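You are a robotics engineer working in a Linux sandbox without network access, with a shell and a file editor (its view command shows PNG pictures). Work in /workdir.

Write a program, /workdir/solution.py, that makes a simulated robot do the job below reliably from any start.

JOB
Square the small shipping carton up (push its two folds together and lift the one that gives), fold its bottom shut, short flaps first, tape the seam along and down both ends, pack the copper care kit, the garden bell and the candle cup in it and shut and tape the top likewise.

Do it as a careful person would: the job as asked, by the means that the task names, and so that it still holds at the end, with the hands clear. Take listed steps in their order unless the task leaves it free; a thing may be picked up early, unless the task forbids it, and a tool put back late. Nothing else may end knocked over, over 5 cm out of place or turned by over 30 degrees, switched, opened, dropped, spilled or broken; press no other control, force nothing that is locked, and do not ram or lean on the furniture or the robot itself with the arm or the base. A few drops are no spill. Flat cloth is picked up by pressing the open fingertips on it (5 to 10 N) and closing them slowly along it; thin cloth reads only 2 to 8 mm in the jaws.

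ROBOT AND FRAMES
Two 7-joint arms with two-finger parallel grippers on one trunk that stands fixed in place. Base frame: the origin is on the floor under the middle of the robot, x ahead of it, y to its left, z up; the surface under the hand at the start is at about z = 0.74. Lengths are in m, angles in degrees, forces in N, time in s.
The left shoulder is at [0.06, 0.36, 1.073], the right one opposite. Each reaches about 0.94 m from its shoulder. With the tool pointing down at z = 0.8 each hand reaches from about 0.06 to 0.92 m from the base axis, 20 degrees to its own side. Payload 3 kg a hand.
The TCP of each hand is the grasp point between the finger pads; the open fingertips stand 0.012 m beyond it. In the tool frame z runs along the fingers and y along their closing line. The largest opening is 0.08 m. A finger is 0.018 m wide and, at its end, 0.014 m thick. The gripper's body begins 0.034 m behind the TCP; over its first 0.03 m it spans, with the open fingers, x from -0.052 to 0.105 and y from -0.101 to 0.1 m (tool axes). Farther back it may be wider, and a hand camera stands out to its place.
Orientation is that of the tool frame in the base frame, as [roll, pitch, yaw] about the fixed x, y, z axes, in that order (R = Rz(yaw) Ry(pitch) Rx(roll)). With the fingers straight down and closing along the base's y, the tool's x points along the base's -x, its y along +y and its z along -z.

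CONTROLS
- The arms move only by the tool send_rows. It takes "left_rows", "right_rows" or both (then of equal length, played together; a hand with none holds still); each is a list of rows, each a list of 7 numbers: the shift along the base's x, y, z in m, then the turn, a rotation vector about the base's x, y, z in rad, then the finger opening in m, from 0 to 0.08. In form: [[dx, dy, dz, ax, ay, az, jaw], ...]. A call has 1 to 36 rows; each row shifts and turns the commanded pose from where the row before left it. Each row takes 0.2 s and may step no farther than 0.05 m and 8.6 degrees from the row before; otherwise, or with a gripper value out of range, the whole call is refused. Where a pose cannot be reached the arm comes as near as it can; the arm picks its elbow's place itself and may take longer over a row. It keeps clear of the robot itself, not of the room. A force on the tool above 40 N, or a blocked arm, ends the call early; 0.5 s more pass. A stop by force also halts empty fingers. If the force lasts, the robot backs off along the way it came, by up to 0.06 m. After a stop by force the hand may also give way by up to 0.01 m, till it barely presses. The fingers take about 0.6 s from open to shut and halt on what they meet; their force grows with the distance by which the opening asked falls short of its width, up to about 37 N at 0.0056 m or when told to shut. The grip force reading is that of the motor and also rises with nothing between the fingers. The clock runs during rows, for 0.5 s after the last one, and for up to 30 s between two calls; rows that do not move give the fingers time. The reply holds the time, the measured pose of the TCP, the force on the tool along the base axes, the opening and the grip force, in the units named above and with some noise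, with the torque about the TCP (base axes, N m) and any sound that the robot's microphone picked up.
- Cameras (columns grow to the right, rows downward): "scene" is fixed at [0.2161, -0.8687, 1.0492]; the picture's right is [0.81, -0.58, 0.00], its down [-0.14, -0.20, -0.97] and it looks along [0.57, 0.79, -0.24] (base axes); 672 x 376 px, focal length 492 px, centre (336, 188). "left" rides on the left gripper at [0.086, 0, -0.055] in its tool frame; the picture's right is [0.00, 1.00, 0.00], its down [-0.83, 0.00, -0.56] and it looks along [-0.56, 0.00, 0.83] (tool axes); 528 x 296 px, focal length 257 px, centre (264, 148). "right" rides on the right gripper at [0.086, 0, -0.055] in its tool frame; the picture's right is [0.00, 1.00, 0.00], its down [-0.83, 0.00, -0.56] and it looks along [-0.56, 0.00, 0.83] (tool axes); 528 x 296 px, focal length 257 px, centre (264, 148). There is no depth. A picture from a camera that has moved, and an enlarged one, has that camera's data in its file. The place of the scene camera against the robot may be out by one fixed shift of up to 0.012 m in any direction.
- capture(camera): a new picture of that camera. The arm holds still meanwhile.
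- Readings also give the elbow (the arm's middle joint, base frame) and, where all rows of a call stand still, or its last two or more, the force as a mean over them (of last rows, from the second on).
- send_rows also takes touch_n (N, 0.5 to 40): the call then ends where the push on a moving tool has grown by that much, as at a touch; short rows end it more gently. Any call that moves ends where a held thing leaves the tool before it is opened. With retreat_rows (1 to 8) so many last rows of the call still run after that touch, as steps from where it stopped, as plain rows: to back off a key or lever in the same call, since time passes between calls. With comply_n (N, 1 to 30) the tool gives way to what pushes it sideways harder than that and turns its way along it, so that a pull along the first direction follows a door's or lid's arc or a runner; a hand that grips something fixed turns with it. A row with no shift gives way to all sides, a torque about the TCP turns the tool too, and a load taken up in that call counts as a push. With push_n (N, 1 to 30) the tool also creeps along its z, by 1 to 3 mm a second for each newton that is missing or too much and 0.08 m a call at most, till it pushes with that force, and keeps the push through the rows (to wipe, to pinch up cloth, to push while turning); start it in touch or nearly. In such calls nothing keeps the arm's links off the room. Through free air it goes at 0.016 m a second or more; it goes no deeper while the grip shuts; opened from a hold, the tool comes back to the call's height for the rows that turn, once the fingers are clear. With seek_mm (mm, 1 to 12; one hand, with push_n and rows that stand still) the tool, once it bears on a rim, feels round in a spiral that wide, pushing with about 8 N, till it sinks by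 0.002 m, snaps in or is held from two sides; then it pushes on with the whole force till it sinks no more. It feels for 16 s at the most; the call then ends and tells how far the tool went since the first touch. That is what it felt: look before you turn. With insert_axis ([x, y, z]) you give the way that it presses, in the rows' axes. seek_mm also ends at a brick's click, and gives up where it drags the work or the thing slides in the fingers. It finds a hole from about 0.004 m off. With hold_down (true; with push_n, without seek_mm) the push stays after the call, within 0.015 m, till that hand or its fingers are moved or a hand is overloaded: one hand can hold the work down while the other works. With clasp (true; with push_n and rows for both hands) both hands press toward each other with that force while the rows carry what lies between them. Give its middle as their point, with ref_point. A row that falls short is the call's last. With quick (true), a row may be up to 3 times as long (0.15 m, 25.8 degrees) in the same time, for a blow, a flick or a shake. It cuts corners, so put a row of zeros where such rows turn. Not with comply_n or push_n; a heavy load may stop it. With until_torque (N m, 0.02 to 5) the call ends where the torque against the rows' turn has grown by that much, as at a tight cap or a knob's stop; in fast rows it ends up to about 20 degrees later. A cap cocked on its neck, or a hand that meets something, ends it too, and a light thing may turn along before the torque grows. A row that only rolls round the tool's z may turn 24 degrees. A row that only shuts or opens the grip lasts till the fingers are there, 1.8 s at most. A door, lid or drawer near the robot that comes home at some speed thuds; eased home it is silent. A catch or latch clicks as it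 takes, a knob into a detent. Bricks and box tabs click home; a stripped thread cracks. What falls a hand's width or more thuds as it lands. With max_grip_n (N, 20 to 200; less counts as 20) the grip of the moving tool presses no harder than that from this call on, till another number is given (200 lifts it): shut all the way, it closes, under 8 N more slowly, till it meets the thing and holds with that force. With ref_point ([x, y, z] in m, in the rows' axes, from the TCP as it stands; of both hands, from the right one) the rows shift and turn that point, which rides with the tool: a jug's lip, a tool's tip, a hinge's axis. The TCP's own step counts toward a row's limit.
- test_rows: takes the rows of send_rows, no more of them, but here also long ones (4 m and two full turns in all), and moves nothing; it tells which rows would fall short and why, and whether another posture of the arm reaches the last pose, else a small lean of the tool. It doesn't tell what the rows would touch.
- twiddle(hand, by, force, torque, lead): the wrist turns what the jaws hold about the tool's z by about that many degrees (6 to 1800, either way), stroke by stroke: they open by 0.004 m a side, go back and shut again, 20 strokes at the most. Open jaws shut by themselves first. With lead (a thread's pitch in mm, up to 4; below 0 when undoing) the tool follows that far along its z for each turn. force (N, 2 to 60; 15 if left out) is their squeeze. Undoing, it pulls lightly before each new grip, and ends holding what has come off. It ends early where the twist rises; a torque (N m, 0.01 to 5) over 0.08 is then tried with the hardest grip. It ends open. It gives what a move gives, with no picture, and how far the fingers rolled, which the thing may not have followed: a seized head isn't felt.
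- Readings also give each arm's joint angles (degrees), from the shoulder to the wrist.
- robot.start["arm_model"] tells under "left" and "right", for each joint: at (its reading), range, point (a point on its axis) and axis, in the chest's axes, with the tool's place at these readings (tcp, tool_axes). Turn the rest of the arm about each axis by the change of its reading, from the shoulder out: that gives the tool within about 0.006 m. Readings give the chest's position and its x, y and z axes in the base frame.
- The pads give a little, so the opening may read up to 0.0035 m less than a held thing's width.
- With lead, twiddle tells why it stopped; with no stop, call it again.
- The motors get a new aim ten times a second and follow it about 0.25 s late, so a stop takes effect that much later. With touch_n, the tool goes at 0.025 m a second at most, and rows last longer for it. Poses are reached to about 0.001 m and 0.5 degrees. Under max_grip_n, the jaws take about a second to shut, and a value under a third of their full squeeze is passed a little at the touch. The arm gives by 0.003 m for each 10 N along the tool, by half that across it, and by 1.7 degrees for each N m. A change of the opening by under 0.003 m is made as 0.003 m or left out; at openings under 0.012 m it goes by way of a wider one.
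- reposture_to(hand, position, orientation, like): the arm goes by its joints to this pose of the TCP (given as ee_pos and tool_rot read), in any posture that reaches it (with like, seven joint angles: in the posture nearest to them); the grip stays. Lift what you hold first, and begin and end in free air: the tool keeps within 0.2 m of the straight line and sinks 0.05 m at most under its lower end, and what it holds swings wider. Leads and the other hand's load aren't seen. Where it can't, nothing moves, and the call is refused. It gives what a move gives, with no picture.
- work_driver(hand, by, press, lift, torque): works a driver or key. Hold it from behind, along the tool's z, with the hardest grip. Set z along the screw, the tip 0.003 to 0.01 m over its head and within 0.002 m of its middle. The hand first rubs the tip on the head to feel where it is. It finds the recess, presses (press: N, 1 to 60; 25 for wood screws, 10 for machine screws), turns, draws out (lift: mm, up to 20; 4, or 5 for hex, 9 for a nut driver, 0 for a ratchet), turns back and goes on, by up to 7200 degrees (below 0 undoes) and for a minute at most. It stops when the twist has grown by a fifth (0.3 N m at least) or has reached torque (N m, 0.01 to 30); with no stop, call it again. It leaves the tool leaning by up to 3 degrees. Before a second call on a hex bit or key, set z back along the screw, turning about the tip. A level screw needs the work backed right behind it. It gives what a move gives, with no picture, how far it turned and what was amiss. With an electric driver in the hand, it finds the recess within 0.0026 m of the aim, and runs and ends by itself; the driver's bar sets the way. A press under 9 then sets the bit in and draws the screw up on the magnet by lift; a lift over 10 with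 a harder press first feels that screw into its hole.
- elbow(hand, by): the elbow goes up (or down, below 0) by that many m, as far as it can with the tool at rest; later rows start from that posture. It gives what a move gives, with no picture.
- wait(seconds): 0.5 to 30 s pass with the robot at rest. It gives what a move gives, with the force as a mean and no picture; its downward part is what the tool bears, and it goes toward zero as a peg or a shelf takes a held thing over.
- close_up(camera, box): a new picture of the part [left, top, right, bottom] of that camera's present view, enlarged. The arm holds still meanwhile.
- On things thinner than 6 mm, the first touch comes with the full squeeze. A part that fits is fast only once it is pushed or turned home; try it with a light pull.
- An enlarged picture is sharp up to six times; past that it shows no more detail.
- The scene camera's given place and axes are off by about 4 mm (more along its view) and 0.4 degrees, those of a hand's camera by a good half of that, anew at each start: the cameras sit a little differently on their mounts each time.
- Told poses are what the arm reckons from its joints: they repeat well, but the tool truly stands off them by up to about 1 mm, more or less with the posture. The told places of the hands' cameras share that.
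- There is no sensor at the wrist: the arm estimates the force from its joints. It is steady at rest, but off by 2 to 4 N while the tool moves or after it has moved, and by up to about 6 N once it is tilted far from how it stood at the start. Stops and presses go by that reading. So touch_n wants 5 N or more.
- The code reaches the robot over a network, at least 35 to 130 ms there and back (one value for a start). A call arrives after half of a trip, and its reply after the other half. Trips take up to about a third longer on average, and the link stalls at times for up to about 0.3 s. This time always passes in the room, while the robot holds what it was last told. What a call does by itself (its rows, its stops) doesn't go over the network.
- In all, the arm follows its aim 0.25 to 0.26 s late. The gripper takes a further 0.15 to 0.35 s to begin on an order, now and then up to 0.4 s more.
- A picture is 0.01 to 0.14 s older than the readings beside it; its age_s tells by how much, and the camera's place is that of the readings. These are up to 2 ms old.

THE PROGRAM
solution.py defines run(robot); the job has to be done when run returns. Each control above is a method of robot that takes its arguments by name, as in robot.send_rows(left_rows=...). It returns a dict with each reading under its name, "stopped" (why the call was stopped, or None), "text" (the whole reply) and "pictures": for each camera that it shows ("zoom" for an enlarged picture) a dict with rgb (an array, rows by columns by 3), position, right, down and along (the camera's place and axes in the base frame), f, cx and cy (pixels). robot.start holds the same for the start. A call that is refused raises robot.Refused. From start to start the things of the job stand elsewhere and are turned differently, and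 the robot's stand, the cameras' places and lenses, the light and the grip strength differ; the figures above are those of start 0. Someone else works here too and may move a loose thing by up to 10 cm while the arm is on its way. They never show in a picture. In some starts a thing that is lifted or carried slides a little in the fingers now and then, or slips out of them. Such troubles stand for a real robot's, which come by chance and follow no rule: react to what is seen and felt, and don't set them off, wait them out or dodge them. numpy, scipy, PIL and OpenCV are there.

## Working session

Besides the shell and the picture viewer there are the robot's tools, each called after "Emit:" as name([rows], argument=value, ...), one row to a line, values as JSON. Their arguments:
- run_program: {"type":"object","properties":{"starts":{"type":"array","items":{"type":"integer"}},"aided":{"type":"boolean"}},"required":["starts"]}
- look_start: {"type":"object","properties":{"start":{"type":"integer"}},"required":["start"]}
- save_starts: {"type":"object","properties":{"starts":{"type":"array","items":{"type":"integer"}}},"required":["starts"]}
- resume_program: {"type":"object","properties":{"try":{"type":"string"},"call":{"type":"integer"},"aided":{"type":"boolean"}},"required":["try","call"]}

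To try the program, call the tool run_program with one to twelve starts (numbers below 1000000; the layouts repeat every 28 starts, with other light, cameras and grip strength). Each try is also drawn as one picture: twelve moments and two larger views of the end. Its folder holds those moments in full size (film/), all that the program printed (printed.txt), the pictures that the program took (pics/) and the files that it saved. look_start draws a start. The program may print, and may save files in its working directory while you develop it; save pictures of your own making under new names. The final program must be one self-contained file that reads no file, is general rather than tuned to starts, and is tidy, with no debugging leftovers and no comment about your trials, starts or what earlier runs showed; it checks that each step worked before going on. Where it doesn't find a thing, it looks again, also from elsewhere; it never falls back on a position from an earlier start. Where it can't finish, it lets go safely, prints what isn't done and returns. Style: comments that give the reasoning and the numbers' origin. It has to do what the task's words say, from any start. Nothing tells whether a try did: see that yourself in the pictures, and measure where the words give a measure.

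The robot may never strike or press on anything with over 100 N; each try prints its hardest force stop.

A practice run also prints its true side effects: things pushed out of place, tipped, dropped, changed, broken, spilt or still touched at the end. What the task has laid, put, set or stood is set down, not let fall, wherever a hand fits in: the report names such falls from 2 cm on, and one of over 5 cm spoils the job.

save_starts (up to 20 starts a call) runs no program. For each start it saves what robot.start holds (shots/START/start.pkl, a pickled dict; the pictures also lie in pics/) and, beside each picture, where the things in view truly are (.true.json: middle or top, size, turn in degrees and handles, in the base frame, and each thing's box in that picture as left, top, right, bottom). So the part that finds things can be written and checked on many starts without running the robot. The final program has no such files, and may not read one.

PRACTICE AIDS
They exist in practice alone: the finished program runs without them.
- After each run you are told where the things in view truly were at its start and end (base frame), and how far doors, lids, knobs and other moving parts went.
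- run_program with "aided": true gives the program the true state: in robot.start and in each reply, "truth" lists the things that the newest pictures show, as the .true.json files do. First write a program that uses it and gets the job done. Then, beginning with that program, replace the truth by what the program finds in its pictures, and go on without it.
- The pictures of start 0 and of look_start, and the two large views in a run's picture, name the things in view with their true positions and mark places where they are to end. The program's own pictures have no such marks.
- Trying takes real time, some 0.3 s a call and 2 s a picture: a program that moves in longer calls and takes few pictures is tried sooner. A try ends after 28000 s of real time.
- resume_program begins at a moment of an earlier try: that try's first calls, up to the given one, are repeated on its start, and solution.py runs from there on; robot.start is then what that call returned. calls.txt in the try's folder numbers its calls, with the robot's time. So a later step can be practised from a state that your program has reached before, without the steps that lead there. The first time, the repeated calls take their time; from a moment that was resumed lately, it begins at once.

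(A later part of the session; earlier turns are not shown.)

```bash
cd /workdir && sed -n 1,400p src/e_2_job.py
```

```text
# ---------------------------------------------------------------------------------------
# The job
# ---------------------------------------------------------------------------------------
class Job:
    """Each step raises Trouble if a check fails, and can be begun again after recover()."""

    def __init__(self, robot):
        self.arms = Arms(robot)
        self.eyes = Eyes(robot, self.arms)
        self.left_edge = None   # of the table (y)
        self.box = None         # as last seen
        self.gun_home = None    # where the gun lay when it was taken, until it is back there
        self.goods = {}         # those that are still on the table
        self.held = {}          # by hand: the name of what it holds, and the pose it took it in
        self.squaring_y = WORK[1]
        self.calibrated = False

    def steps(self):
        return [
            ("find the things", self.survey),
            ("move the goods aside", self.park_goods),
            ("square the carton up", self.square_up),
            ("stand it up", self.stand_up),
            ("fold the bottom's short flaps", self.fold_short_flaps),
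            ("fold the bottom's long flaps", self.fold_long_flaps),
            ("tape the bottom", self.seal),
            ("turn the box over", self.turn_over),
            ("spread the top's long flaps", self.spread_long_flaps),
            ("pack the care kit", lambda: self.pack("kit")),
            ("pack the bell", lambda: self.pack("bell")),
            ("pack the cup", lambda: self.pack("cup")),
            ("raise the top's long flaps", self.raise_long_flaps),
            ("fold the top's short flaps", self.fold_short_flaps),
            ("fold the top's long flaps", self.fold_long_flaps),
            ("tape the top", self.seal),
            ("put the tape gun back", self.tidy_gun),
        ]

    def attempt(self, name, step):
        """Returns whether the step could be done. If not, the hands are left clear."""
        for tries in range(8):
            try:
                if self.holds("left") or self.holds("right"):
                    raise Trouble("a hand is not empty")
                if tries and self.box is not None:
                    self.look_at_box()
                step()
                return True
            except (Trouble, ValueError, cv2.error) as trouble:      # the last two: a useless picture
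                print(f"Trying to {name}: {trouble}")
                self.recover()
        return False

    def recover(self):
        """Put back what the hands hold and bring them to rest, as far as that goes."""
        actions = [(self.back_off, "right"), (self.back_off, "left")]
        for hand in HANDS:
            actions += [(self.put_back, hand), (self.rest, hand), (self.take_resting_posture, hand)]
        for action, hand in actions:
            for _ in range(2):
                try:
                    action(hand)
                    break
                except Trouble as trouble:
                    print(f"Getting clear: {trouble}")

    def holds(self, hand):
        """The gun's handle, the thinnest thing that is carried, reads 22 mm."""
        if not 0.015 < self.arms.gap(hand) < 0.065:
            self.held.pop(hand, None)
        return hand in self.held

    def put_back(self, hand):
        if self.holds(hand):
            name, (p, R, _) = self.held[hand]
            if name == "gun":
                return self.put_gun_back()
            self.rise_and_fly(**{hand: Pose(at_height(p, 1.0), R)})
            self.set_down(hand, Pose(p, R))

    def back_off(self, hand):
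        arms = self.arms
        p, R, jaw = arms.pose(hand)
        if not self.holds(hand):
            if jaw < 0.045:
                arms.grip(hand, 0.05)
            p = p - 0.025 * at_height(R[:, 2], 0)      # fingers that point at a wall leave it
        arms.move(speed=0.1, **{hand: [Pose(p), raised(hand, Pose(p, R), OVER_ALL)]})

    # ----- helpers ---------------------------------------------------------------------
    def rise_and_fly(self, height=OVER_ALL, **goals):
        """First straight up, then to the goals. A hand that holds something stays shut."""
        ways = {}
        for hand, goal in goals.items():
            jaw = None if self.holds(hand) else OPEN
            ways[hand] = [raised(hand, self.arms.aim[hand], height), goal._replace(jaw=jaw)]
        self.arms.fly(**ways)

    def rest(self, *hands):
        hands = hands or HANDS
        self.rise_and_fly(**{hand: REST[hand] for hand in hands})
        for hand in hands:
            self.take_resting_posture(hand)

    def take_resting_posture(self, hand):
        """The elbow drifts with every move. An arm that has got stuck at a joint's end comes
        home this way too, if it is clear of the things."""
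        if not self.holds(hand) and self.arms.pose(hand).p[2] > OVER_ALL - 0.03:
            self.arms.take_posture(hand, REST[hand], REST_JOINTS[hand])

    def both(self, pose_of, steps, speed, touch=None):
        """Move the hands in mirror image through pose_of(hand, *step) for each step."""
        ways = {hand: [pose_of(hand, *step) for step in steps] for hand in HANDS}
        return self.arms.move(speed=speed, turn=25, touch=touch, **ways)

    def approach(self, pose_of, steps):
        """Fly both hands to the box, and make sure that it is still there."""
        self.arms.fly(**{hand: [pose_of(hand, *step) for step in steps] for hand in HANDS})
        self.confirm_box()

    # ----- looking ---------------------------------------------------------------------
    def confirm_box(self):
        if self.eyes.has_moved(self.eyes.shoot(*HANDS), self.box):
            raise Trouble("the carton is not where it was")

    def search(self, find, *hands, height=OVER_ALL):
        """Look from one lookout after the other until find(views) succeeds."""
        for index in range(len(LOOKOUTS["left"])):
            self.rise_and_fly(height, **{hand: LOOKOUTS[hand][index] for hand in hands})
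            try:
                return find(self.eyes.shoot(*hands))
            except Trouble as trouble:
                last = trouble
        raise last

    def look_at_box(self, expected=None):
        """From the resting poses, or else from the lookouts. The carton should be as
        expected, but may still be as it was."""
        def find(views):
            if expected is None and self.box.is_flat:
                return self.eyes.find_flat(views)
            return self.eyes.find_box(views, [self.box] if expected is None else [expected, self.box])

        try:
            self.box = find(self.eyes.shoot(*HANDS))
        except Trouble:
            self.box = self.search(find, *HANDS)
            self.rest()
        return self.box

    def survey(self):
        def find_flat(views):
            self.left_edge = self.left_edge or self.eyes.find_left_edge(views[0])
            return self.eyes.find_flat(views)

        self.box = self.search(find_flat, *HANDS, height=0)
        gun = self.search(self.eyes.find_gun, "right")
        self.look_at_goods(SIZE)
        # While squaring, the right camera is low and reaches 0.385 m to the right of the
        # lower long wall's middle; it has to stay clear of the gun's roll.
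        self.squaring_y = max(WORK[1] - 0.01, gun.place(ROLL_AT)[1] + ROLL_RADIUS + 0.385)

    def look_at_goods(self, names):
        missing = list(names)

        def find(views):
            for name in list(missing):
                try:
                    seen, known = self.eyes.find_good(name, views, self.box), self.goods.get(name)
                except Trouble:
                    continue
                # From afar, standing and tipped can look alike; the last close look knew better.
                if not known or seen.tipped == known.tipped or np.linalg.norm(seen.centre - known.centre) > 0.01:
                    self.goods[name] = seen
                missing.remove(name)
            if missing:
                raise Trouble(f"the {missing[0]} is not in sight")

        self.search(find, "left")

    # ----- goods -----------------------------------------------------------------------
    def obstacles(self, name):
        others = [good for good in self.goods.values() if good.name != name]
        if self.box.is_flat:
            return others
        with_spread_flaps = 0.23, 2 * (HALF_SHORT + FLAP), 0.19
        return others + [Obstacle(self.box.centre, self.box.yaw, with_spread_flaps, False)]

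    def packing_grasp(self, good):
        """The pose in which a good can be taken for packing as it stands, or None."""
        how = packing(good)
        for pose, _, _ in grasps("left", good, how.ahead, how.up, [how.lean], self.obstacles(good.name)):
            if strain("left", pose) < 0.9:
                return pose
        return None

    def strip_start(self):
        """Turning the box over, the left camera comes down to 26 mm over the table up to
        0.245 m to the left of the box's middle. The goods wait beyond that."""
        return max(self.squaring_y, WORK[1]) + 0.255

    def is_parked(self, good):
        in_strip = footprint(good)[:, 1].min() > self.strip_start() - 0.008
        return in_strip and self.packing_grasp(good) is not None

    def parking_places(self, good):
        """Free places in the strip, the best first."""
        half = good.size[0] / 2
        first = self.strip_start() + half
        rated = []
        for x in SLOTS.values():
            for y in np.arange(first, max(self.left_edge - half - 0.015, first) + 0.001, 0.015):
                place = good._replace(centre=vec(x, y, TABLE), yaw=-90.0)
                room = room_around(place, self.obstacles(good.name))
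                if room > 0.025 and self.packing_grasp(place):
                    cost = abs(x - SLOTS[good.name]) + 0.5 * abs(y - first - 0.02) + 10 * (0.05 - room)
                    rated.append((cost, place))
        return [place for _, place in sorted(rated, key=lambda entry: entry[0])]

    def nearer_places(self, good):
        """Free places beside the carton that the left hand reaches well, the nearest first."""
        flat = Obstacle(self.box.centre, self.box.yaw, (0.38, 0.27, 0.02), False)
        obstacles = self.obstacles(good.name) + [flat]
        places = [good._replace(centre=vec(x, y, TABLE), yaw=-90.0)
                  for x in np.arange(0.6, 0.79, 0.02) for y in np.arange(0.0, self.left_edge - 0.06, 0.02)]
        free = [place for place in places if room_around(place, obstacles) > 0.03 and
                np.linalg.norm(outward("left", place.centre)) < NEAR - 0.01]
        return sorted(free, key=lambda place: np.linalg.norm(place.centre - good.centre))[:20]

    def take(self, hand, good, grasp):
        """Close a hand on a good, after a look from above and one from beside it."""
        arms = self.arms
        arms.fly(**{hand: Pose(grasp.p + 0.1 * EZ, grasp.R, OPEN)})
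        seen = self.goods[good.name] = self.eyes.find_good(good.name, self.eyes.shoot(hand), self.box)
        turn = 0.0 if good.round else wrap(seen.yaw - good.yaw, 180)
        if np.linalg.norm(seen.centre - good.centre) > 0.02 or abs(turn) > 15 or seen.tipped != good.tipped:
            raise Trouble(f"the {good.name} does not lie as it was seen")
        grasp = Pose(seen.centre + rot(EZ, turn) @ (grasp.p - good.centre), rot(EZ, turn) @ grasp.R)
        arms.move(speed=0.1, **{hand: Pose(grasp.p + 0.05 * EZ, grasp.R)})
        if arms.move(touch=12, **{hand: grasp}):
            raise Trouble(f"a finger came down on the {good.name}")
        if self.eyes.shoot(hand)[0].share(seen.shape(), GOOD_COLOUR[good.name]) < 0.5:
            raise Trouble(f"the {good.name} is not between the fingers")
        arms.grip(hand, 0.0)
        self.held[hand] = good.name, grasp
        if not self.holds(hand):
            raise Trouble(f"the fingers missed the {good.name}")

    def set_down(self, hand, goal, jaw=OPEN):
        """Lower a hand's load and let go. If it has slid in the fingers, it lands early."""
        self.arms.move(speed=0.07, **{hand: Pose(goal.p + 0.025 * EZ, goal.R)})
        self.arms.move(touch=7, **{hand: Pose(goal.p + 0.0005 * EZ)})
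        self.arms.grip(hand, jaw)
        self.held.pop(hand, None)

    def transfer(self, hand, good, places):
        """Bring a good to one of the places. Returns whether there was a way to."""
        arms = self.arms
        for grasp, goal in islice(transfers(hand, good, places, self.obstacles(good.name)), 40):
            # 0.07 m lifts its foot over the other goods.
            way = [Pose(p + up * EZ, R) for (p, R, _), heights in
                   ((grasp, (0.1, 0, 0.07)), (goal, (0.07, 0, 0.1))) for up in heights]
            if arms.can_fly(hand, way):
                self.take(hand, good, grasp)
                arms.move(speed=0.08, **{hand: arms.shifted(hand, 0.07 * EZ)})
                arms.fly(speed=0.15, **{hand: way[3]})
                self.set_down(hand, goal)
                return True
        return False

    def drag(self, hand, good):
        """Press on a good and draw it 7 cm nearer. Returns whether there was a way to."""
        out = azimuth(outward(hand, good.centre))
        for swerve in (0, 30, -30, 60, -60):
            goal = good._replace(centre=good.centre - 0.07 * heading(out + swerve))
            # The arm gives by 3 mm for 10 N.
            stations = (good, 0.08), (good, 0.012), (good, -0.0025), (goal, -0.0025), (goal, 0.08)
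            way = [tip_pose(place.centre + (good.size[2] + up) * EZ, leaning(out, 45), 0.01, TIP_FAR_SIDE)
                   for place, up in stations]
            if room_around(goal, self.obstacles(good.name)) > 0.015 and self.arms.can_fly(hand, way):
                self.arms.fly(**{hand: way[:2]})
                self.arms.move(speed=0.02, **{hand: way[2:4]})
                self.arms.move(speed=0.1, **{hand: way[4]})
                return True
        return False

    def park(self, waiting):
        """Make one move toward parking these goods, by the first means that works."""
        far = [good for good in waiting if np.linalg.norm(outward("left", good.centre)) > NEAR]
        between_slots = [good for good in self.goods.values()
                         if min(abs(good.centre[0] - x) for x in SLOTS.values()) > 0.012]
        if (any(self.transfer("left", good, self.parking_places(good)) for good in waiting) or
                any(self.transfer("left", good, self.nearer_places(good)) for good in far)):
            return
        if far:
            self.rise_and_fly(left=LEFT_ASIDE)
            if any(self.transfer("right", good, self.nearer_places(good)) for good in far):
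                return self.rest("right")
        # Only the kit is flat enough to be dragged without tipping.
        for hand in HANDS:
            if any(self.drag(hand, good) for good in far if good.name == "kit"):
                return self.rest(hand)
        if not any(self.transfer("left", good, self.parking_places(good)) for good in between_slots):
            raise Trouble("there is no way to move the goods aside")

    def park_goods(self):
        for _ in range(9):
            self.look_at_goods(self.goods)
            waiting = [good for good in self.goods.values() if not self.is_parked(good)]
            if not waiting:
                return
            self.park(sorted(waiting, key=lambda good: -good.size[2]))
        raise Trouble("the goods are still in the way")

    def make_room(self, good):
        """Park the goods anew. From one that has come to lie close to it, the box is first
        drawn away by 0.15 m, which lets the hand's bar in between."""
        if not any(transfers("left", good, self.parking_places(good), self.obstacles(good.name))):
            self.swivel(0, WORK - 0.15 * EY)
        self.park_goods()
        self.rest()

    def in_box(self, how, height):
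        box = self.box
        return Pose(box.centre + how.across * box.across + height * EZ, leaning(box.yaw - 90, how.box_lean))

    def is_packed(self, name):
        self.arms.fly(left=self.in_box(PACKING["kit"], 0.26))
        return self.eyes.is_in_box(name, *self.eyes.shoot("left"), self.box)

    def pack(self, name):
        try:
            self.look_at_goods([name])
        except Trouble:
            if not self.is_packed(name):       # as it would be, had it slipped out over the box
                raise
        else:
            self.put_in_box(name)
            if not self.is_packed(name):
                raise Trouble(f"the {name} is not seen in the box")
        del self.goods[name]

    def put_in_box(self, name):
        arms = self.arms
        if self.packing_grasp(self.goods[name]) is None:
            self.make_room(self.goods[name])
        self.swivel(0)
        good = self.goods[name]
        how, grasp = packing(good), self.packing_grasp(good)
        if grasp is None:
            raise Trouble(f"there is no room to take the {name}")
        self.take("left", good, grasp)
        above = self.in_box(how, 0.26)
        arms.move(left=Pose(at_height(arms.aim["left"].p, above.p[2])), speed=0.1)
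        arms.fly(left=above, speed=0.15)
        self.confirm_box()
        self.set_down("left", self.in_box(how, how.height), 0.07)
        arms.move(left=above, speed=0.1)

    # ----- the flat carton -------------------------------------------------------------
    def slide_flat(self):
        """Slide the carton under the open right fingers to where it is squared."""
        arms = self.arms
        goal = vec(WORK[0], self.squaring_y - 0.075, TABLE)
        for _ in range(6):
            self.rise_and_fly(0.9, right=view_pose(self.box.centre, 0, 22, 0.42))
            flat = self.box = self.eyes.find_flat(self.eyes.shoot("right"))
            turn = wrap(90 - flat.yaw)
            if np.linalg.norm(goal - flat.centre) < 0.012 and abs(turn) < 4:
                return
            turn = np.clip(turn, -60, 60)

            def pose(t, up):
                # The carton only turns with the fingers while it slides, hence the detour.
                p = flat.centre + t * (goal - flat.centre) + 0.04 * sin(180 * t) * EY + up * EZ
                return tip_pose(p, leaning(180 + (t - 0.5) * turn), OPEN, TIP_MIDDLE)

            arms.fly(right=[pose(0, 0.12), pose(0, 0.025)])
            # The carton is 12 mm thick; 5 mm less gives about 12 N.
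            arms.move(right=pose(0, 0.007), speed=0.03)
            arms.move(right=[pose(0.5, 0.007), pose(1, 0.007)], speed=0.08, turn=20)
            arms.move(right=pose(1, 0.1))
            self.box = flat._replace(centre=goal, yaw=flat.yaw + turn)
        raise Trouble("the flat carton does not slide into place")

    def calibrate(self):
        """Three views for each camera, from different sides and distances."""
        views = self.eyes.shoot(*HANDS)
        for hand in HANDS:
            target = self.box.centre + (0.06 * EY if hand == "left" else 0)
            for turn, slant, distance in ((10, 28, 0.30), (-100, 32, 0.36)):
                self.arms.fly(**{hand: view_pose(target, turn * SIDE[hand], slant, distance)})
                views += self.eyes.shoot(hand)
            self.rest(hand)
        self.box = self.eyes.calibrate(views, self.box)
        self.calibrated = True

    def square_up(self):
```

```bash
cd /workdir && sed -n 400,800p src/e_2_job.py
```

```text
    def square_up(self):
        if self.box.is_flat:
            self.slide_flat()
            self.rest()
            if self.calibrated:
                self.look_at_box()
            else:
                self.calibrate()
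        if abs(self.box.shear) > 15:
            self.push_folds()
        if abs(self.box.shear) > 15:
            raise Trouble("the carton does not stay square")

    def push_folds(self):
        """Push the folds together. The right one gives: it is led up and over in an arc."""
        arms, box = self.arms, self.box
        opened = 90 + box.shear
        middle = box.centre + 0.075 * cos(opened) * box.along       # of the lower long wall

        def tip(hand, out, up, lean=5, edge=TIP_FAR_SIDE):
            R = leaning(box.yaw if hand == "left" else box.yaw + 180, -lean)
            return tip_pose(middle + SIDE[hand] * out * box.along + up * EZ, R, 0.05, edge)

        def arc(angle, more, rise=0.0):
            """The right fold swings on a short wall, 0.15 m, round the lower wall's edge."""
            radius, angle = 0.15 + more, max(angle, opened + 0.4)
            return tip("right", 0.11 + radius * cos(angle), BOARD + radius * sin(angle) + rise)

        arms.fly(left=tip("left", 0.125, 0.08), right=arc(0, 0.015, 0.07))
        self.confirm_box()
        # The left fold lies on the table, the right one 8 mm higher. 8 mm of squeeze on
        # each side gives the friction that lifts it.
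        arms.move(left=tip("left", 0.119, 0.009), right=arc(0, 0.009, 0.007), speed=0.08)
        arms.move(left=tip("left", 0.119, 0.0019), right=arc(0, 0.009), speed=0.012)
        arms.move(left=tip("left", 0.102, 0.0019), right=arc(0, -0.008), speed=0.02)
        lifting = (5.5, -0.008), (10.5, -0.006), (15.5, -0.003), (20.5, -0.001), (30, 0)
        arms.move(left=[tip("left", out, 0.0019) for out in (0.102, 0.102, 0.106, 0.110, 0.114)],
                  right=[arc(*step) for step in lifting], speed=0.04)
        self.box = box._replace(centre=middle - 0.05 * box.along, shear=-45.0)     # should it stop here
        # The left short wall comes up too; the left hand leans away from it.
        arms.move(left=tip("left", 0.121, 0.0025, 33, TIP_CAMERA_SIDE), speed=0.03)
        raising = (45, -0.001), (60, -0.002), (75, -0.003), (90, -0.006), (97, -0.01)
        arms.move(right=[arc(*step) for step in raising], speed=0.08)
        leaving = (0.15, 0.03, 33), (0.2, 0.12, 33), (0.27, 0.27, 20)
        arms.move(left=[tip("left", *step, TIP_CAMERA_SIDE) for step in leaving], speed=0.1)
        # Folded card springs back by some 40 degrees, so it is held that far past square.
        arms.move(right=[arc(110, -0.006), arc(126, -0.006)], speed=0.1)
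        arms.wait(20)
        arms.move(right=[arc(110, -0.003), arc(90, 0), arc(70, 0.02), arc(70, 0.1)], speed=0.12)
        self.rest()
        self.look_at_box(Box("lying", middle + 0.03 * box.along, box.yaw, -5.0))

    # ----- moving the box --------------------------------------------------------------
    def turn_between_hands(self, start, axis, half, goal, steps):
        """Clasp two opposite walls with the open fingertips and roll the box about the
        line between them (azimuth `axis`), carrying the middle of that line from `start`
        to `goal` and the line itself onto y. Steps are (roll, tilt, height), where tilt
        raises the wrists over the line."""
        def pose(hand, step, gap, rise=0.0):
            roll, tilt, height = steps[step]
            share = np.clip((step % len(steps) - 1) / (len(steps) - 3), 0, 1)
            yaw = axis + share * wrap(90 - axis)
            R = rot(heading(yaw), roll) @ leaning(yaw if hand == "left" else yaw + 180, tilt - 90)
            out = SIDE[hand] * (half + gap + 0.009 * abs(sin(tilt)))
            p = start + share * (goal - start) + out * heading(yaw) + (height + rise) * EZ
            return tip_pose(p, R, 0.05, TIP_MIDDLE)

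        squeeze = -0.0035      # about 8 N, which the walls bear
        self.approach(pose, [(0, 0.05, 0.2), (0, 0.03, 0.06)])
        self.both(pose, [(0, 0.015)], 0.1)
        self.both(pose, [(0, squeeze)], 0.02)
        self.both(pose, [(step, squeeze) for step in range(1, len(steps) - 1)], 0.1)
        self.both(pose, [(-1, squeeze)], 0.04)
        self.both(pose, [(-1, 0.015)], 0.03)
        self.both(pose, [(-1, 0.025, 0.05), (-1, 0.06, 0.2)], 0.2)
        self.rest()

    def stand_up(self):
        """Stand the tube on its far end, so that the bottom flaps point up."""
        box = self.box
        if box.stance == "lying":
            up = 0.10                                   # keeps the hands' bars over the goods
            over_middle = up - (HALF_SHORT + BOARD / 2)
            start = box.centre + over_middle * np.tan(np.radians(box.shear)) * box.along
            # The corners are 0.164 m from the line between the hands.
            heights = ((0, up), (0, 0.14), (22, 0.175), (45, 0.18), (68, 0.175), (90, 0.155), (90, 0.1315))
            self.turn_between_hands(start, box.yaw, HALF_LONG + BOARD / 2, WORK + over_middle * EX,
                                    [(roll - 38, 35, height) for roll, height in heights])
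            if self.look_at_box(Box("inverted", WORK, 90.0)).stance == "lying":
                raise Trouble("the tube is still lying")

    def turn_over(self):
        """Roll the box over onto its taped bottom. The hands start tilted up and, being
        upside down by then, end tilted the other way."""
        box = self.box
        steps = [(0, 35, 0.093), (0, 35, 0.13), (20, 25, 0.17), (45, 14, 0.19), (90, 0, 0.2),
                 (135, -14, 0.19), (160, -22, 0.17), (180, -28, 0.13), (180, -28, 0.098)]
        # The box has the same outline either way up; the tape tells which it is.
        if self.tape_on_top(box._replace(stance="inverted")):
            self.turn_between_hands(box.centre, box.yaw + 90, HALF_SHORT + BOARD / 2, WORK, steps)
        self.look_at_box(Box("upright", WORK, 0.0, -box.shear))
        unturned = self.box._replace(stance="inverted", flaps=(90.0,) * 4)
        if self.tape_on_top(unturned):
            self.box = unturned
            raise Trouble("the box has not turned over")

    def tape_on_top(self, box):
        band = [np.array([box.point(x, y, 0) for x in (-0.1, 0.1) for y in (-0.012, 0.012)])]
        # The shaded inside of the open box is of a like hue, but only in patches.
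        return min(view.share(band, "orange") for view in self.eyes.shoot(*HANDS)) > 0.7

    def swivel(self, yaw, place=WORK):
        """Bring the standing box to a place at `yaw` (0 or 90), holding it by the long flap
        on its right or far side."""
        arms = self.arms
        for _ in range(3):
            box = self.box
            turn, lean = wrap(yaw - box.yaw), np.clip(box.flaps[3], -55, 25)
            if abs(turn) < 5 and np.linalg.norm(box.centre - place) < 0.018:
                return

            # The flap stays as the fingers hold it; it is left leaning out, so that the
            # short flaps can swing past it.
            last = lean if lean < -35 else -6.0

            def pose(t, out=0.062, jaw=None):
                now = box._replace(centre=box.centre + t * (place - box.centre), yaw=box.yaw + t * turn)
                angle = lean + min(1.0, 3 * t) * (last - lean)
                p = now.point(0, -HALF_SHORT + out * sin(angle), out * cos(angle))
                return Pose(p, rot(now.along, -angle) @ leaning(now.yaw + 180), jaw)

            arms.fly(right=pose(0, 0.122, 0.05))
            self.confirm_box()
            arms.move(right=pose(0), speed=0.08)
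            if not 0.001 < arms.grip("right", 0.0) < 0.01:
                raise Trouble("the fingers missed the long flap")
            self.box = box._replace(yaw=box.yaw + turn / 2)       # should it stop on the way
            arms.move(right=[pose(t) for t in np.arange(1, 7) / 6], speed=0.1, turn=25)
            arms.grip("right", 0.04)
            arms.move(right=pose(1, 0.122))
            self.rest("right")
            self.look_at_box(box._replace(centre=place, yaw=yaw, flaps=(*box.flaps[:3], last)))
        raise Trouble("the box does not follow its flap")

    # ----- flaps -----------------------------------------------------------------------
    def fold_short_flaps(self):
        """With the seam along y, each hand pushes a short flap in and down with one finger
        and then draws it toward its wall. Bent to 160 degrees it springs back to about level."""
        def pose(hand, inside, up):
            # `inside`: the pad of the inner finger from the wall. The hands are moved a
            # little away from their cameras, which must clear the near long flap.
            along = SIDE[hand] * (HALF_LONG - BOARD / 2 - inside + OPEN / 2)
            point = self.box.point(along, 0.012, up - BOARD)
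            return tip_pose(point, leaning(self.box.yaw + 90), OPEN, TIP_MIDDLE)

        self.swivel(90)
        for hold in (5, 15, 25):
            self.approach(pose, [(-0.035, 0.13)])
            self.both(pose, [(-0.035, 0.055)], 0.1)
            self.both(pose, [(0, 0.055), (0.02, 0.04), (0.02, 0), (0.019, -0.036)], 0.06)
            self.both(pose, [(0.011, -0.036)], 0.03)
            self.arms.wait(hold)
            self.both(pose, [(0.02, -0.036), (0.02, 0.0), (0.01, 0.06), (0.0, 0.13)], 0.06)
            self.rest()
            box = self.look_at_box(self.box._replace(flaps=(95.0, 95.0, *self.box.flaps[2:])))
            # Under 87 degrees they would catch the long flaps.
            if min(box.flaps[:2]) > 60 and min(self.eyes.short_flap_angles(self.eyes.views, box)) > 87:
                return
        raise Trouble("the short flaps do not stay down")

    def at_long_flap(self, hand, inside, up, lean=45):
        """With the seam along x: both fingertips of a hand `inside` the long wall on its
        side and `up` from the hinge, the hand leaning in from outside."""
        point = self.box.point(0, SIDE[hand] * (FLAP - inside), up)
        return tip_pose(point, leaning(self.box.yaw + 90 * SIDE[hand], -lean), 0.06)

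    def with_long_flaps(self, angle):
        return self.box._replace(flaps=(*self.box.flaps[:2], angle, angle))

    def spread_long_flaps(self):
        """Bend the long flaps out to 120 degrees; they stay at about 60, out of the hand's way."""
        def pose(hand, inside, up):
            return self.at_long_flap(hand, inside, up, 25)

        self.approach(pose, [(0, 0.13)])
        self.both(pose, [(0.013, 0.087), (0.026, 0.054)], 0.1)
        self.both(pose, [(-0.02, 0.052), (-0.045, 0.03), (-0.053, 0.002), (-0.046, -0.026)], 0.08)
        self.both(pose, [(-0.05, 0.002), (-0.04, 0.037), (-0.02, 0.062), (-0.02, 0.12)], 0.1)
        self.rest()
        if max(self.look_at_box(self.with_long_flaps(-60.0)).flaps[2:]) > -45:
            raise Trouble("the long flaps do not stay spread")

    def raise_long_flaps(self):
        """Push the spread flaps 43 degrees past upright. They spring back to lean in a little,
        into the short flaps' way, so they are then nudged out to 20 degrees."""
        pose = self.at_long_flap
        self.rest()
        if min(self.look_at_box().flaps[2:]) < -25:
            self.approach(pose, [(-0.1, 0.12)])
            self.both(pose, [(-0.1, 0.03, 50), (-0.085, 0.005, 60)], 0.15)
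            self.both(pose, [(-0.05, 0.012, 60), (-0.03, 0.03, 60), (-0.005, 0.05, 50),
                             (0.025, 0.04), (0.029, 0.037)], 0.08)
            self.both(pose, [(0.01, 0.05), (-0.03, 0.06), (-0.04, 0.11, 35)], 0.1)
            self.box = self.with_long_flaps(7.0)
        self.approach(pose, [(0.008, 0.12, 25)])
        self.both(pose, [(0.021, 0.087, 25), (0.034, 0.054, 25), (-0.003, 0.054, 25)], 0.08)
        self.both(pose, [(0.025, 0.06, 25), (0.008, 0.13, 25)], 0.08)
        self.rest()
        if not all(-25 < angle < 1 for angle in self.look_at_box(self.with_long_flaps(-8.0)).flaps[2:]):
            raise Trouble("the long flaps do not stand up")

    def fold_long_flaps(self):
        """Fold both long flaps flat at once, so that the light box does not tip. After
        10 s they spring back to about 45 degrees, where one hand can cover both."""
        pose = self.at_long_flap
        if self.box.flaps[3] < 25:
            self.swivel(0)
        self.approach(pose, [(-0.06, 0.12)])
        self.both(pose, [(-0.045, 0.05)], 0.1)
        if self.both(pose, [(-0.005, 0.05), (0.025, 0.04), (0.045, 0.02)], 0.05, touch=15):
            raise Trouble("something is in the long flaps' way")
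        self.both(pose, [(0.05, 0.003), (0.05, 0.0)], 0.025)
        self.arms.wait(10)
        self.both(pose, [(0.045, 0.025), (0.01, 0.05), (-0.03, 0.09)], 0.06)
        self.rest()
        if min(self.look_at_box(self.with_long_flaps(45.0)).flaps[2:]) < 33:
            raise Trouble("the long flaps spring back too far")

    # ----- tape ------------------------------------------------------------------------
    def seal(self):
        box = self.box
        if self.tape_on_top(box) and self.is_sealed():      # when the step is begun again
            return
        # The far wall is near the end of the right arm's reach.
        if box.centre[0] > WORK[0] + 0.008 or np.linalg.norm(box.centre - WORK) > 0.03 or abs(box.yaw) > 6:
            low = box.hinge - 0.04
            self.turn_between_hands(box.centre, box.yaw + 90, HALF_SHORT + BOARD / 2, WORK,
                                    [(0, 35, low + rise) for rise in (0, 0.012, 0.012, 0.001)])
            self.look_at_box()
        self.hold_seam()
        self.take_gun()
        self.tape()
        self.put_gun_back()
        self.rest()
        self.look_at_box(self.box)
        if not self.is_sealed():
            raise Trouble("the strip does not reach from wall to wall")

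    def is_sealed(self):
        """Each hand looks at one end. To get behind the far wall, the right one turns its
        camera outward and looks back between its fingers."""
        box = self.box
        for hand, end, pose in (("left", -1, view_pose(box.point(-0.08, 0, 0), -10, 45, 0.34)),
                                ("right", 1, Pose(box.point(0.13, -0.02, 0.09), leaning(box.yaw, 22)))):
            self.arms.fly(**{hand: [Pose(pose.p + 0.05 * EZ, pose.R), pose]})
            taped = self.eyes.is_taped(*self.eyes.shoot(hand), box, end)
            self.rest(hand)
            if not taped:
                return False
        return True

    def hold_seam(self):
        """The left hand holds both long flaps down near their near end, a finger on each."""
        def pose(up, jaw):
            return tip_pose(self.box.point(-0.08, 0, up), leaning(self.box.yaw + 180, -30), jaw)

        self.arms.fly(left=pose(0.1, OPEN))
        self.confirm_box()
        self.arms.move(left=[pose(0.03, OPEN), pose(0.012, 0.07)], speed=0.05)
        self.arms.move(left=[pose(0.003, 0.06), pose(-0.008, 0.06)], speed=0.012)
        self.box = self.with_long_flaps(90.0)
        self.confirm_box()

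    def take_gun(self):
        arms = self.arms

        def grasp(up):
            return Pose(gun.place(GUN_GRIP.p) + up * EZ, gun.R @ GUN_GRIP.R, 0.05)

        gun = self.search(self.eyes.find_gun, "right")
        arms.fly(right=grasp(0.1))
        gun = self.eyes.find_gun(self.eyes.shoot("right"))
        arms.move(right=[grasp(0.1), grasp(0.04)], speed=0.12)
        if arms.move(right=grasp(0), touch=12):
            raise Trouble("a finger came down on the gun")
        arms.grip("right", 0.0)
        if not 0.018 < arms.gap("right") < 0.026 or np.abs(self.eyes.find_slide()[:2]).max() > 0.008:
            raise Trouble("the fingers missed the gun's handle")
        self.held["right"] = "gun", grasp(0)
        self.gun_home = self.gun_home or gun
        way = gun_way(gun, GUN_GRIP, 0.05)
        arms.move(right=way[0], speed=0.06)
        arms.fly(right=way[1:])

    def put_gun_back(self):
        arms, home = self.arms, self.gun_home
        try:
            grip, clearance = slid_grip(self.eyes.find_slide()), 0.05
        except Trouble:
            grip, clearance = slid_grip((0.05, 0, 0)), 0.12       # somewhere along the handle
        goal = Pose(home.place(grip.p), home.R @ grip.R)
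        arms.fly(right=gun_way(home, grip, clearance)[::-1])
        self.set_down("right", goal, 0.05)
        arms.move(right=Pose(goal.p + 0.15 * EZ))
        gun = self.search(self.eyes.find_gun, "right")
        off = np.linalg.norm(gun.place(ROLL_AT) - home.place(ROLL_AT))
        if off < 0.025 and gun.R[:, 0] @ home.R[:, 0] > cos(15):      # half of what counts as displaced
            self.gun_home = None

    def tidy_gun(self):
        """Needed only if the gun has slipped or slid on its way back."""
        if self.gun_home:
            self.take_gun()
            self.put_gun_back()
            self.rest("right")
        if self.gun_home:
            raise Trouble("the gun does not lie where it lay")

    def tape(self):
        """Run the roller up the far wall, along the seam and down the near wall."""
        roller = Roller(self.arms, self.eyes, self.box)
        roller.come_beside()
        self.arms.heard = ""
        try:
            self.tape_far_wall(roller)
            self.tape_seam(roller)
            self.tape_near_wall(roller)
        finally:
            roller.leave()

    @staticmethod
    def tape_far_wall(roller):
        """The roller meets the wall at 0.126 m, and the gun gives by 2 mm for each newton.
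        The tape sticks from 4 N on, which is about all that a weak grip can bring. So the
        gun leans over the box as far as its side plate allows, and its weight helps."""
        roller.roll((0.134, -0.051, 8), speed=0.1)
        if roller.follow_slide():
            roller.roll((0.134, -0.051, 8))
        roller.roll((0.111, -0.051, 5), speed=0.03)
        # The push has to keep growing, for jaws that were prised open do not spring back.
        roller.roll((0.098, -0.004, 8), speed=0.05)
        # The roller is lifted over the edge, where it would catch; the tape bridges the gap.
        roller.roll((0.108, 0.006, 8), (0.108, 0.016, 4))
        roller.follow_slide()

    def tape_seam(self, roller):
        arms, box = self.arms, self.box
        roller.roll((0.102, 0.015))
        if not roller.press((0.1, 0.006), EZ):
            raise Trouble("the roller does not bear on the flaps as it should")
        if "snap" in arms.heard:
            raise Trouble("the tape has torn at the far edge")
        roller.roll((0.02, 0.006))
        # The tape now holds the far half, and the left hand moves out of the gun's lane.
        beside = leaning(box.yaw + 90, -40)
        arms.move(left=arms.shifted("left", vec(-0.03, 0, 0.05)))
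        arms.fly(left=[arms.shifted("left", 0.1 * EY), tip_pose(box.point(0.02, 0.06, 0.035), beside, 0.06)])
        arms.move(left=tip_pose(box.point(0.02, 0.06, 0.008), beside), speed=0.05)
        arms.move(left=tip_pose(box.point(0.02, 0.06, -0.0075), beside), speed=0.012)
        if roller.follow_slide():
            roller.roll((0.01, 0.006))
        roller.roll((-0.108, 0.006))

    def tape_near_wall(self, roller):
        # Round the edge the gun swings until it points at the wall, clear of the edge.
        roller.roll((-0.122, 0.007, 15), (-0.131, 0.0, 35), (-0.132, -0.01, 60), (-0.131, -0.016, 82))
        roller.follow_slide()
        roller.press((-0.118, -0.016, 82), -self.box.along)
        roller.roll((-0.117, -0.046, 82))
        # Backing off pulls the tape over the blade.
        roller.roll((-0.135, -0.046, 70), (-0.15, -0.046, 45), (-0.2, -0.046, 25), speed=0.08)


def run(robot):
    job = Job(robot)
    steps = job.steps()
    for index, (name, step) in enumerate(steps):
        if not job.attempt(name, step):
            print("Not done: " + ", ".join(name for name, _ in steps[index:]) + ".")
            return
    print("The goods are packed and the carton is taped at both ends.")
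```

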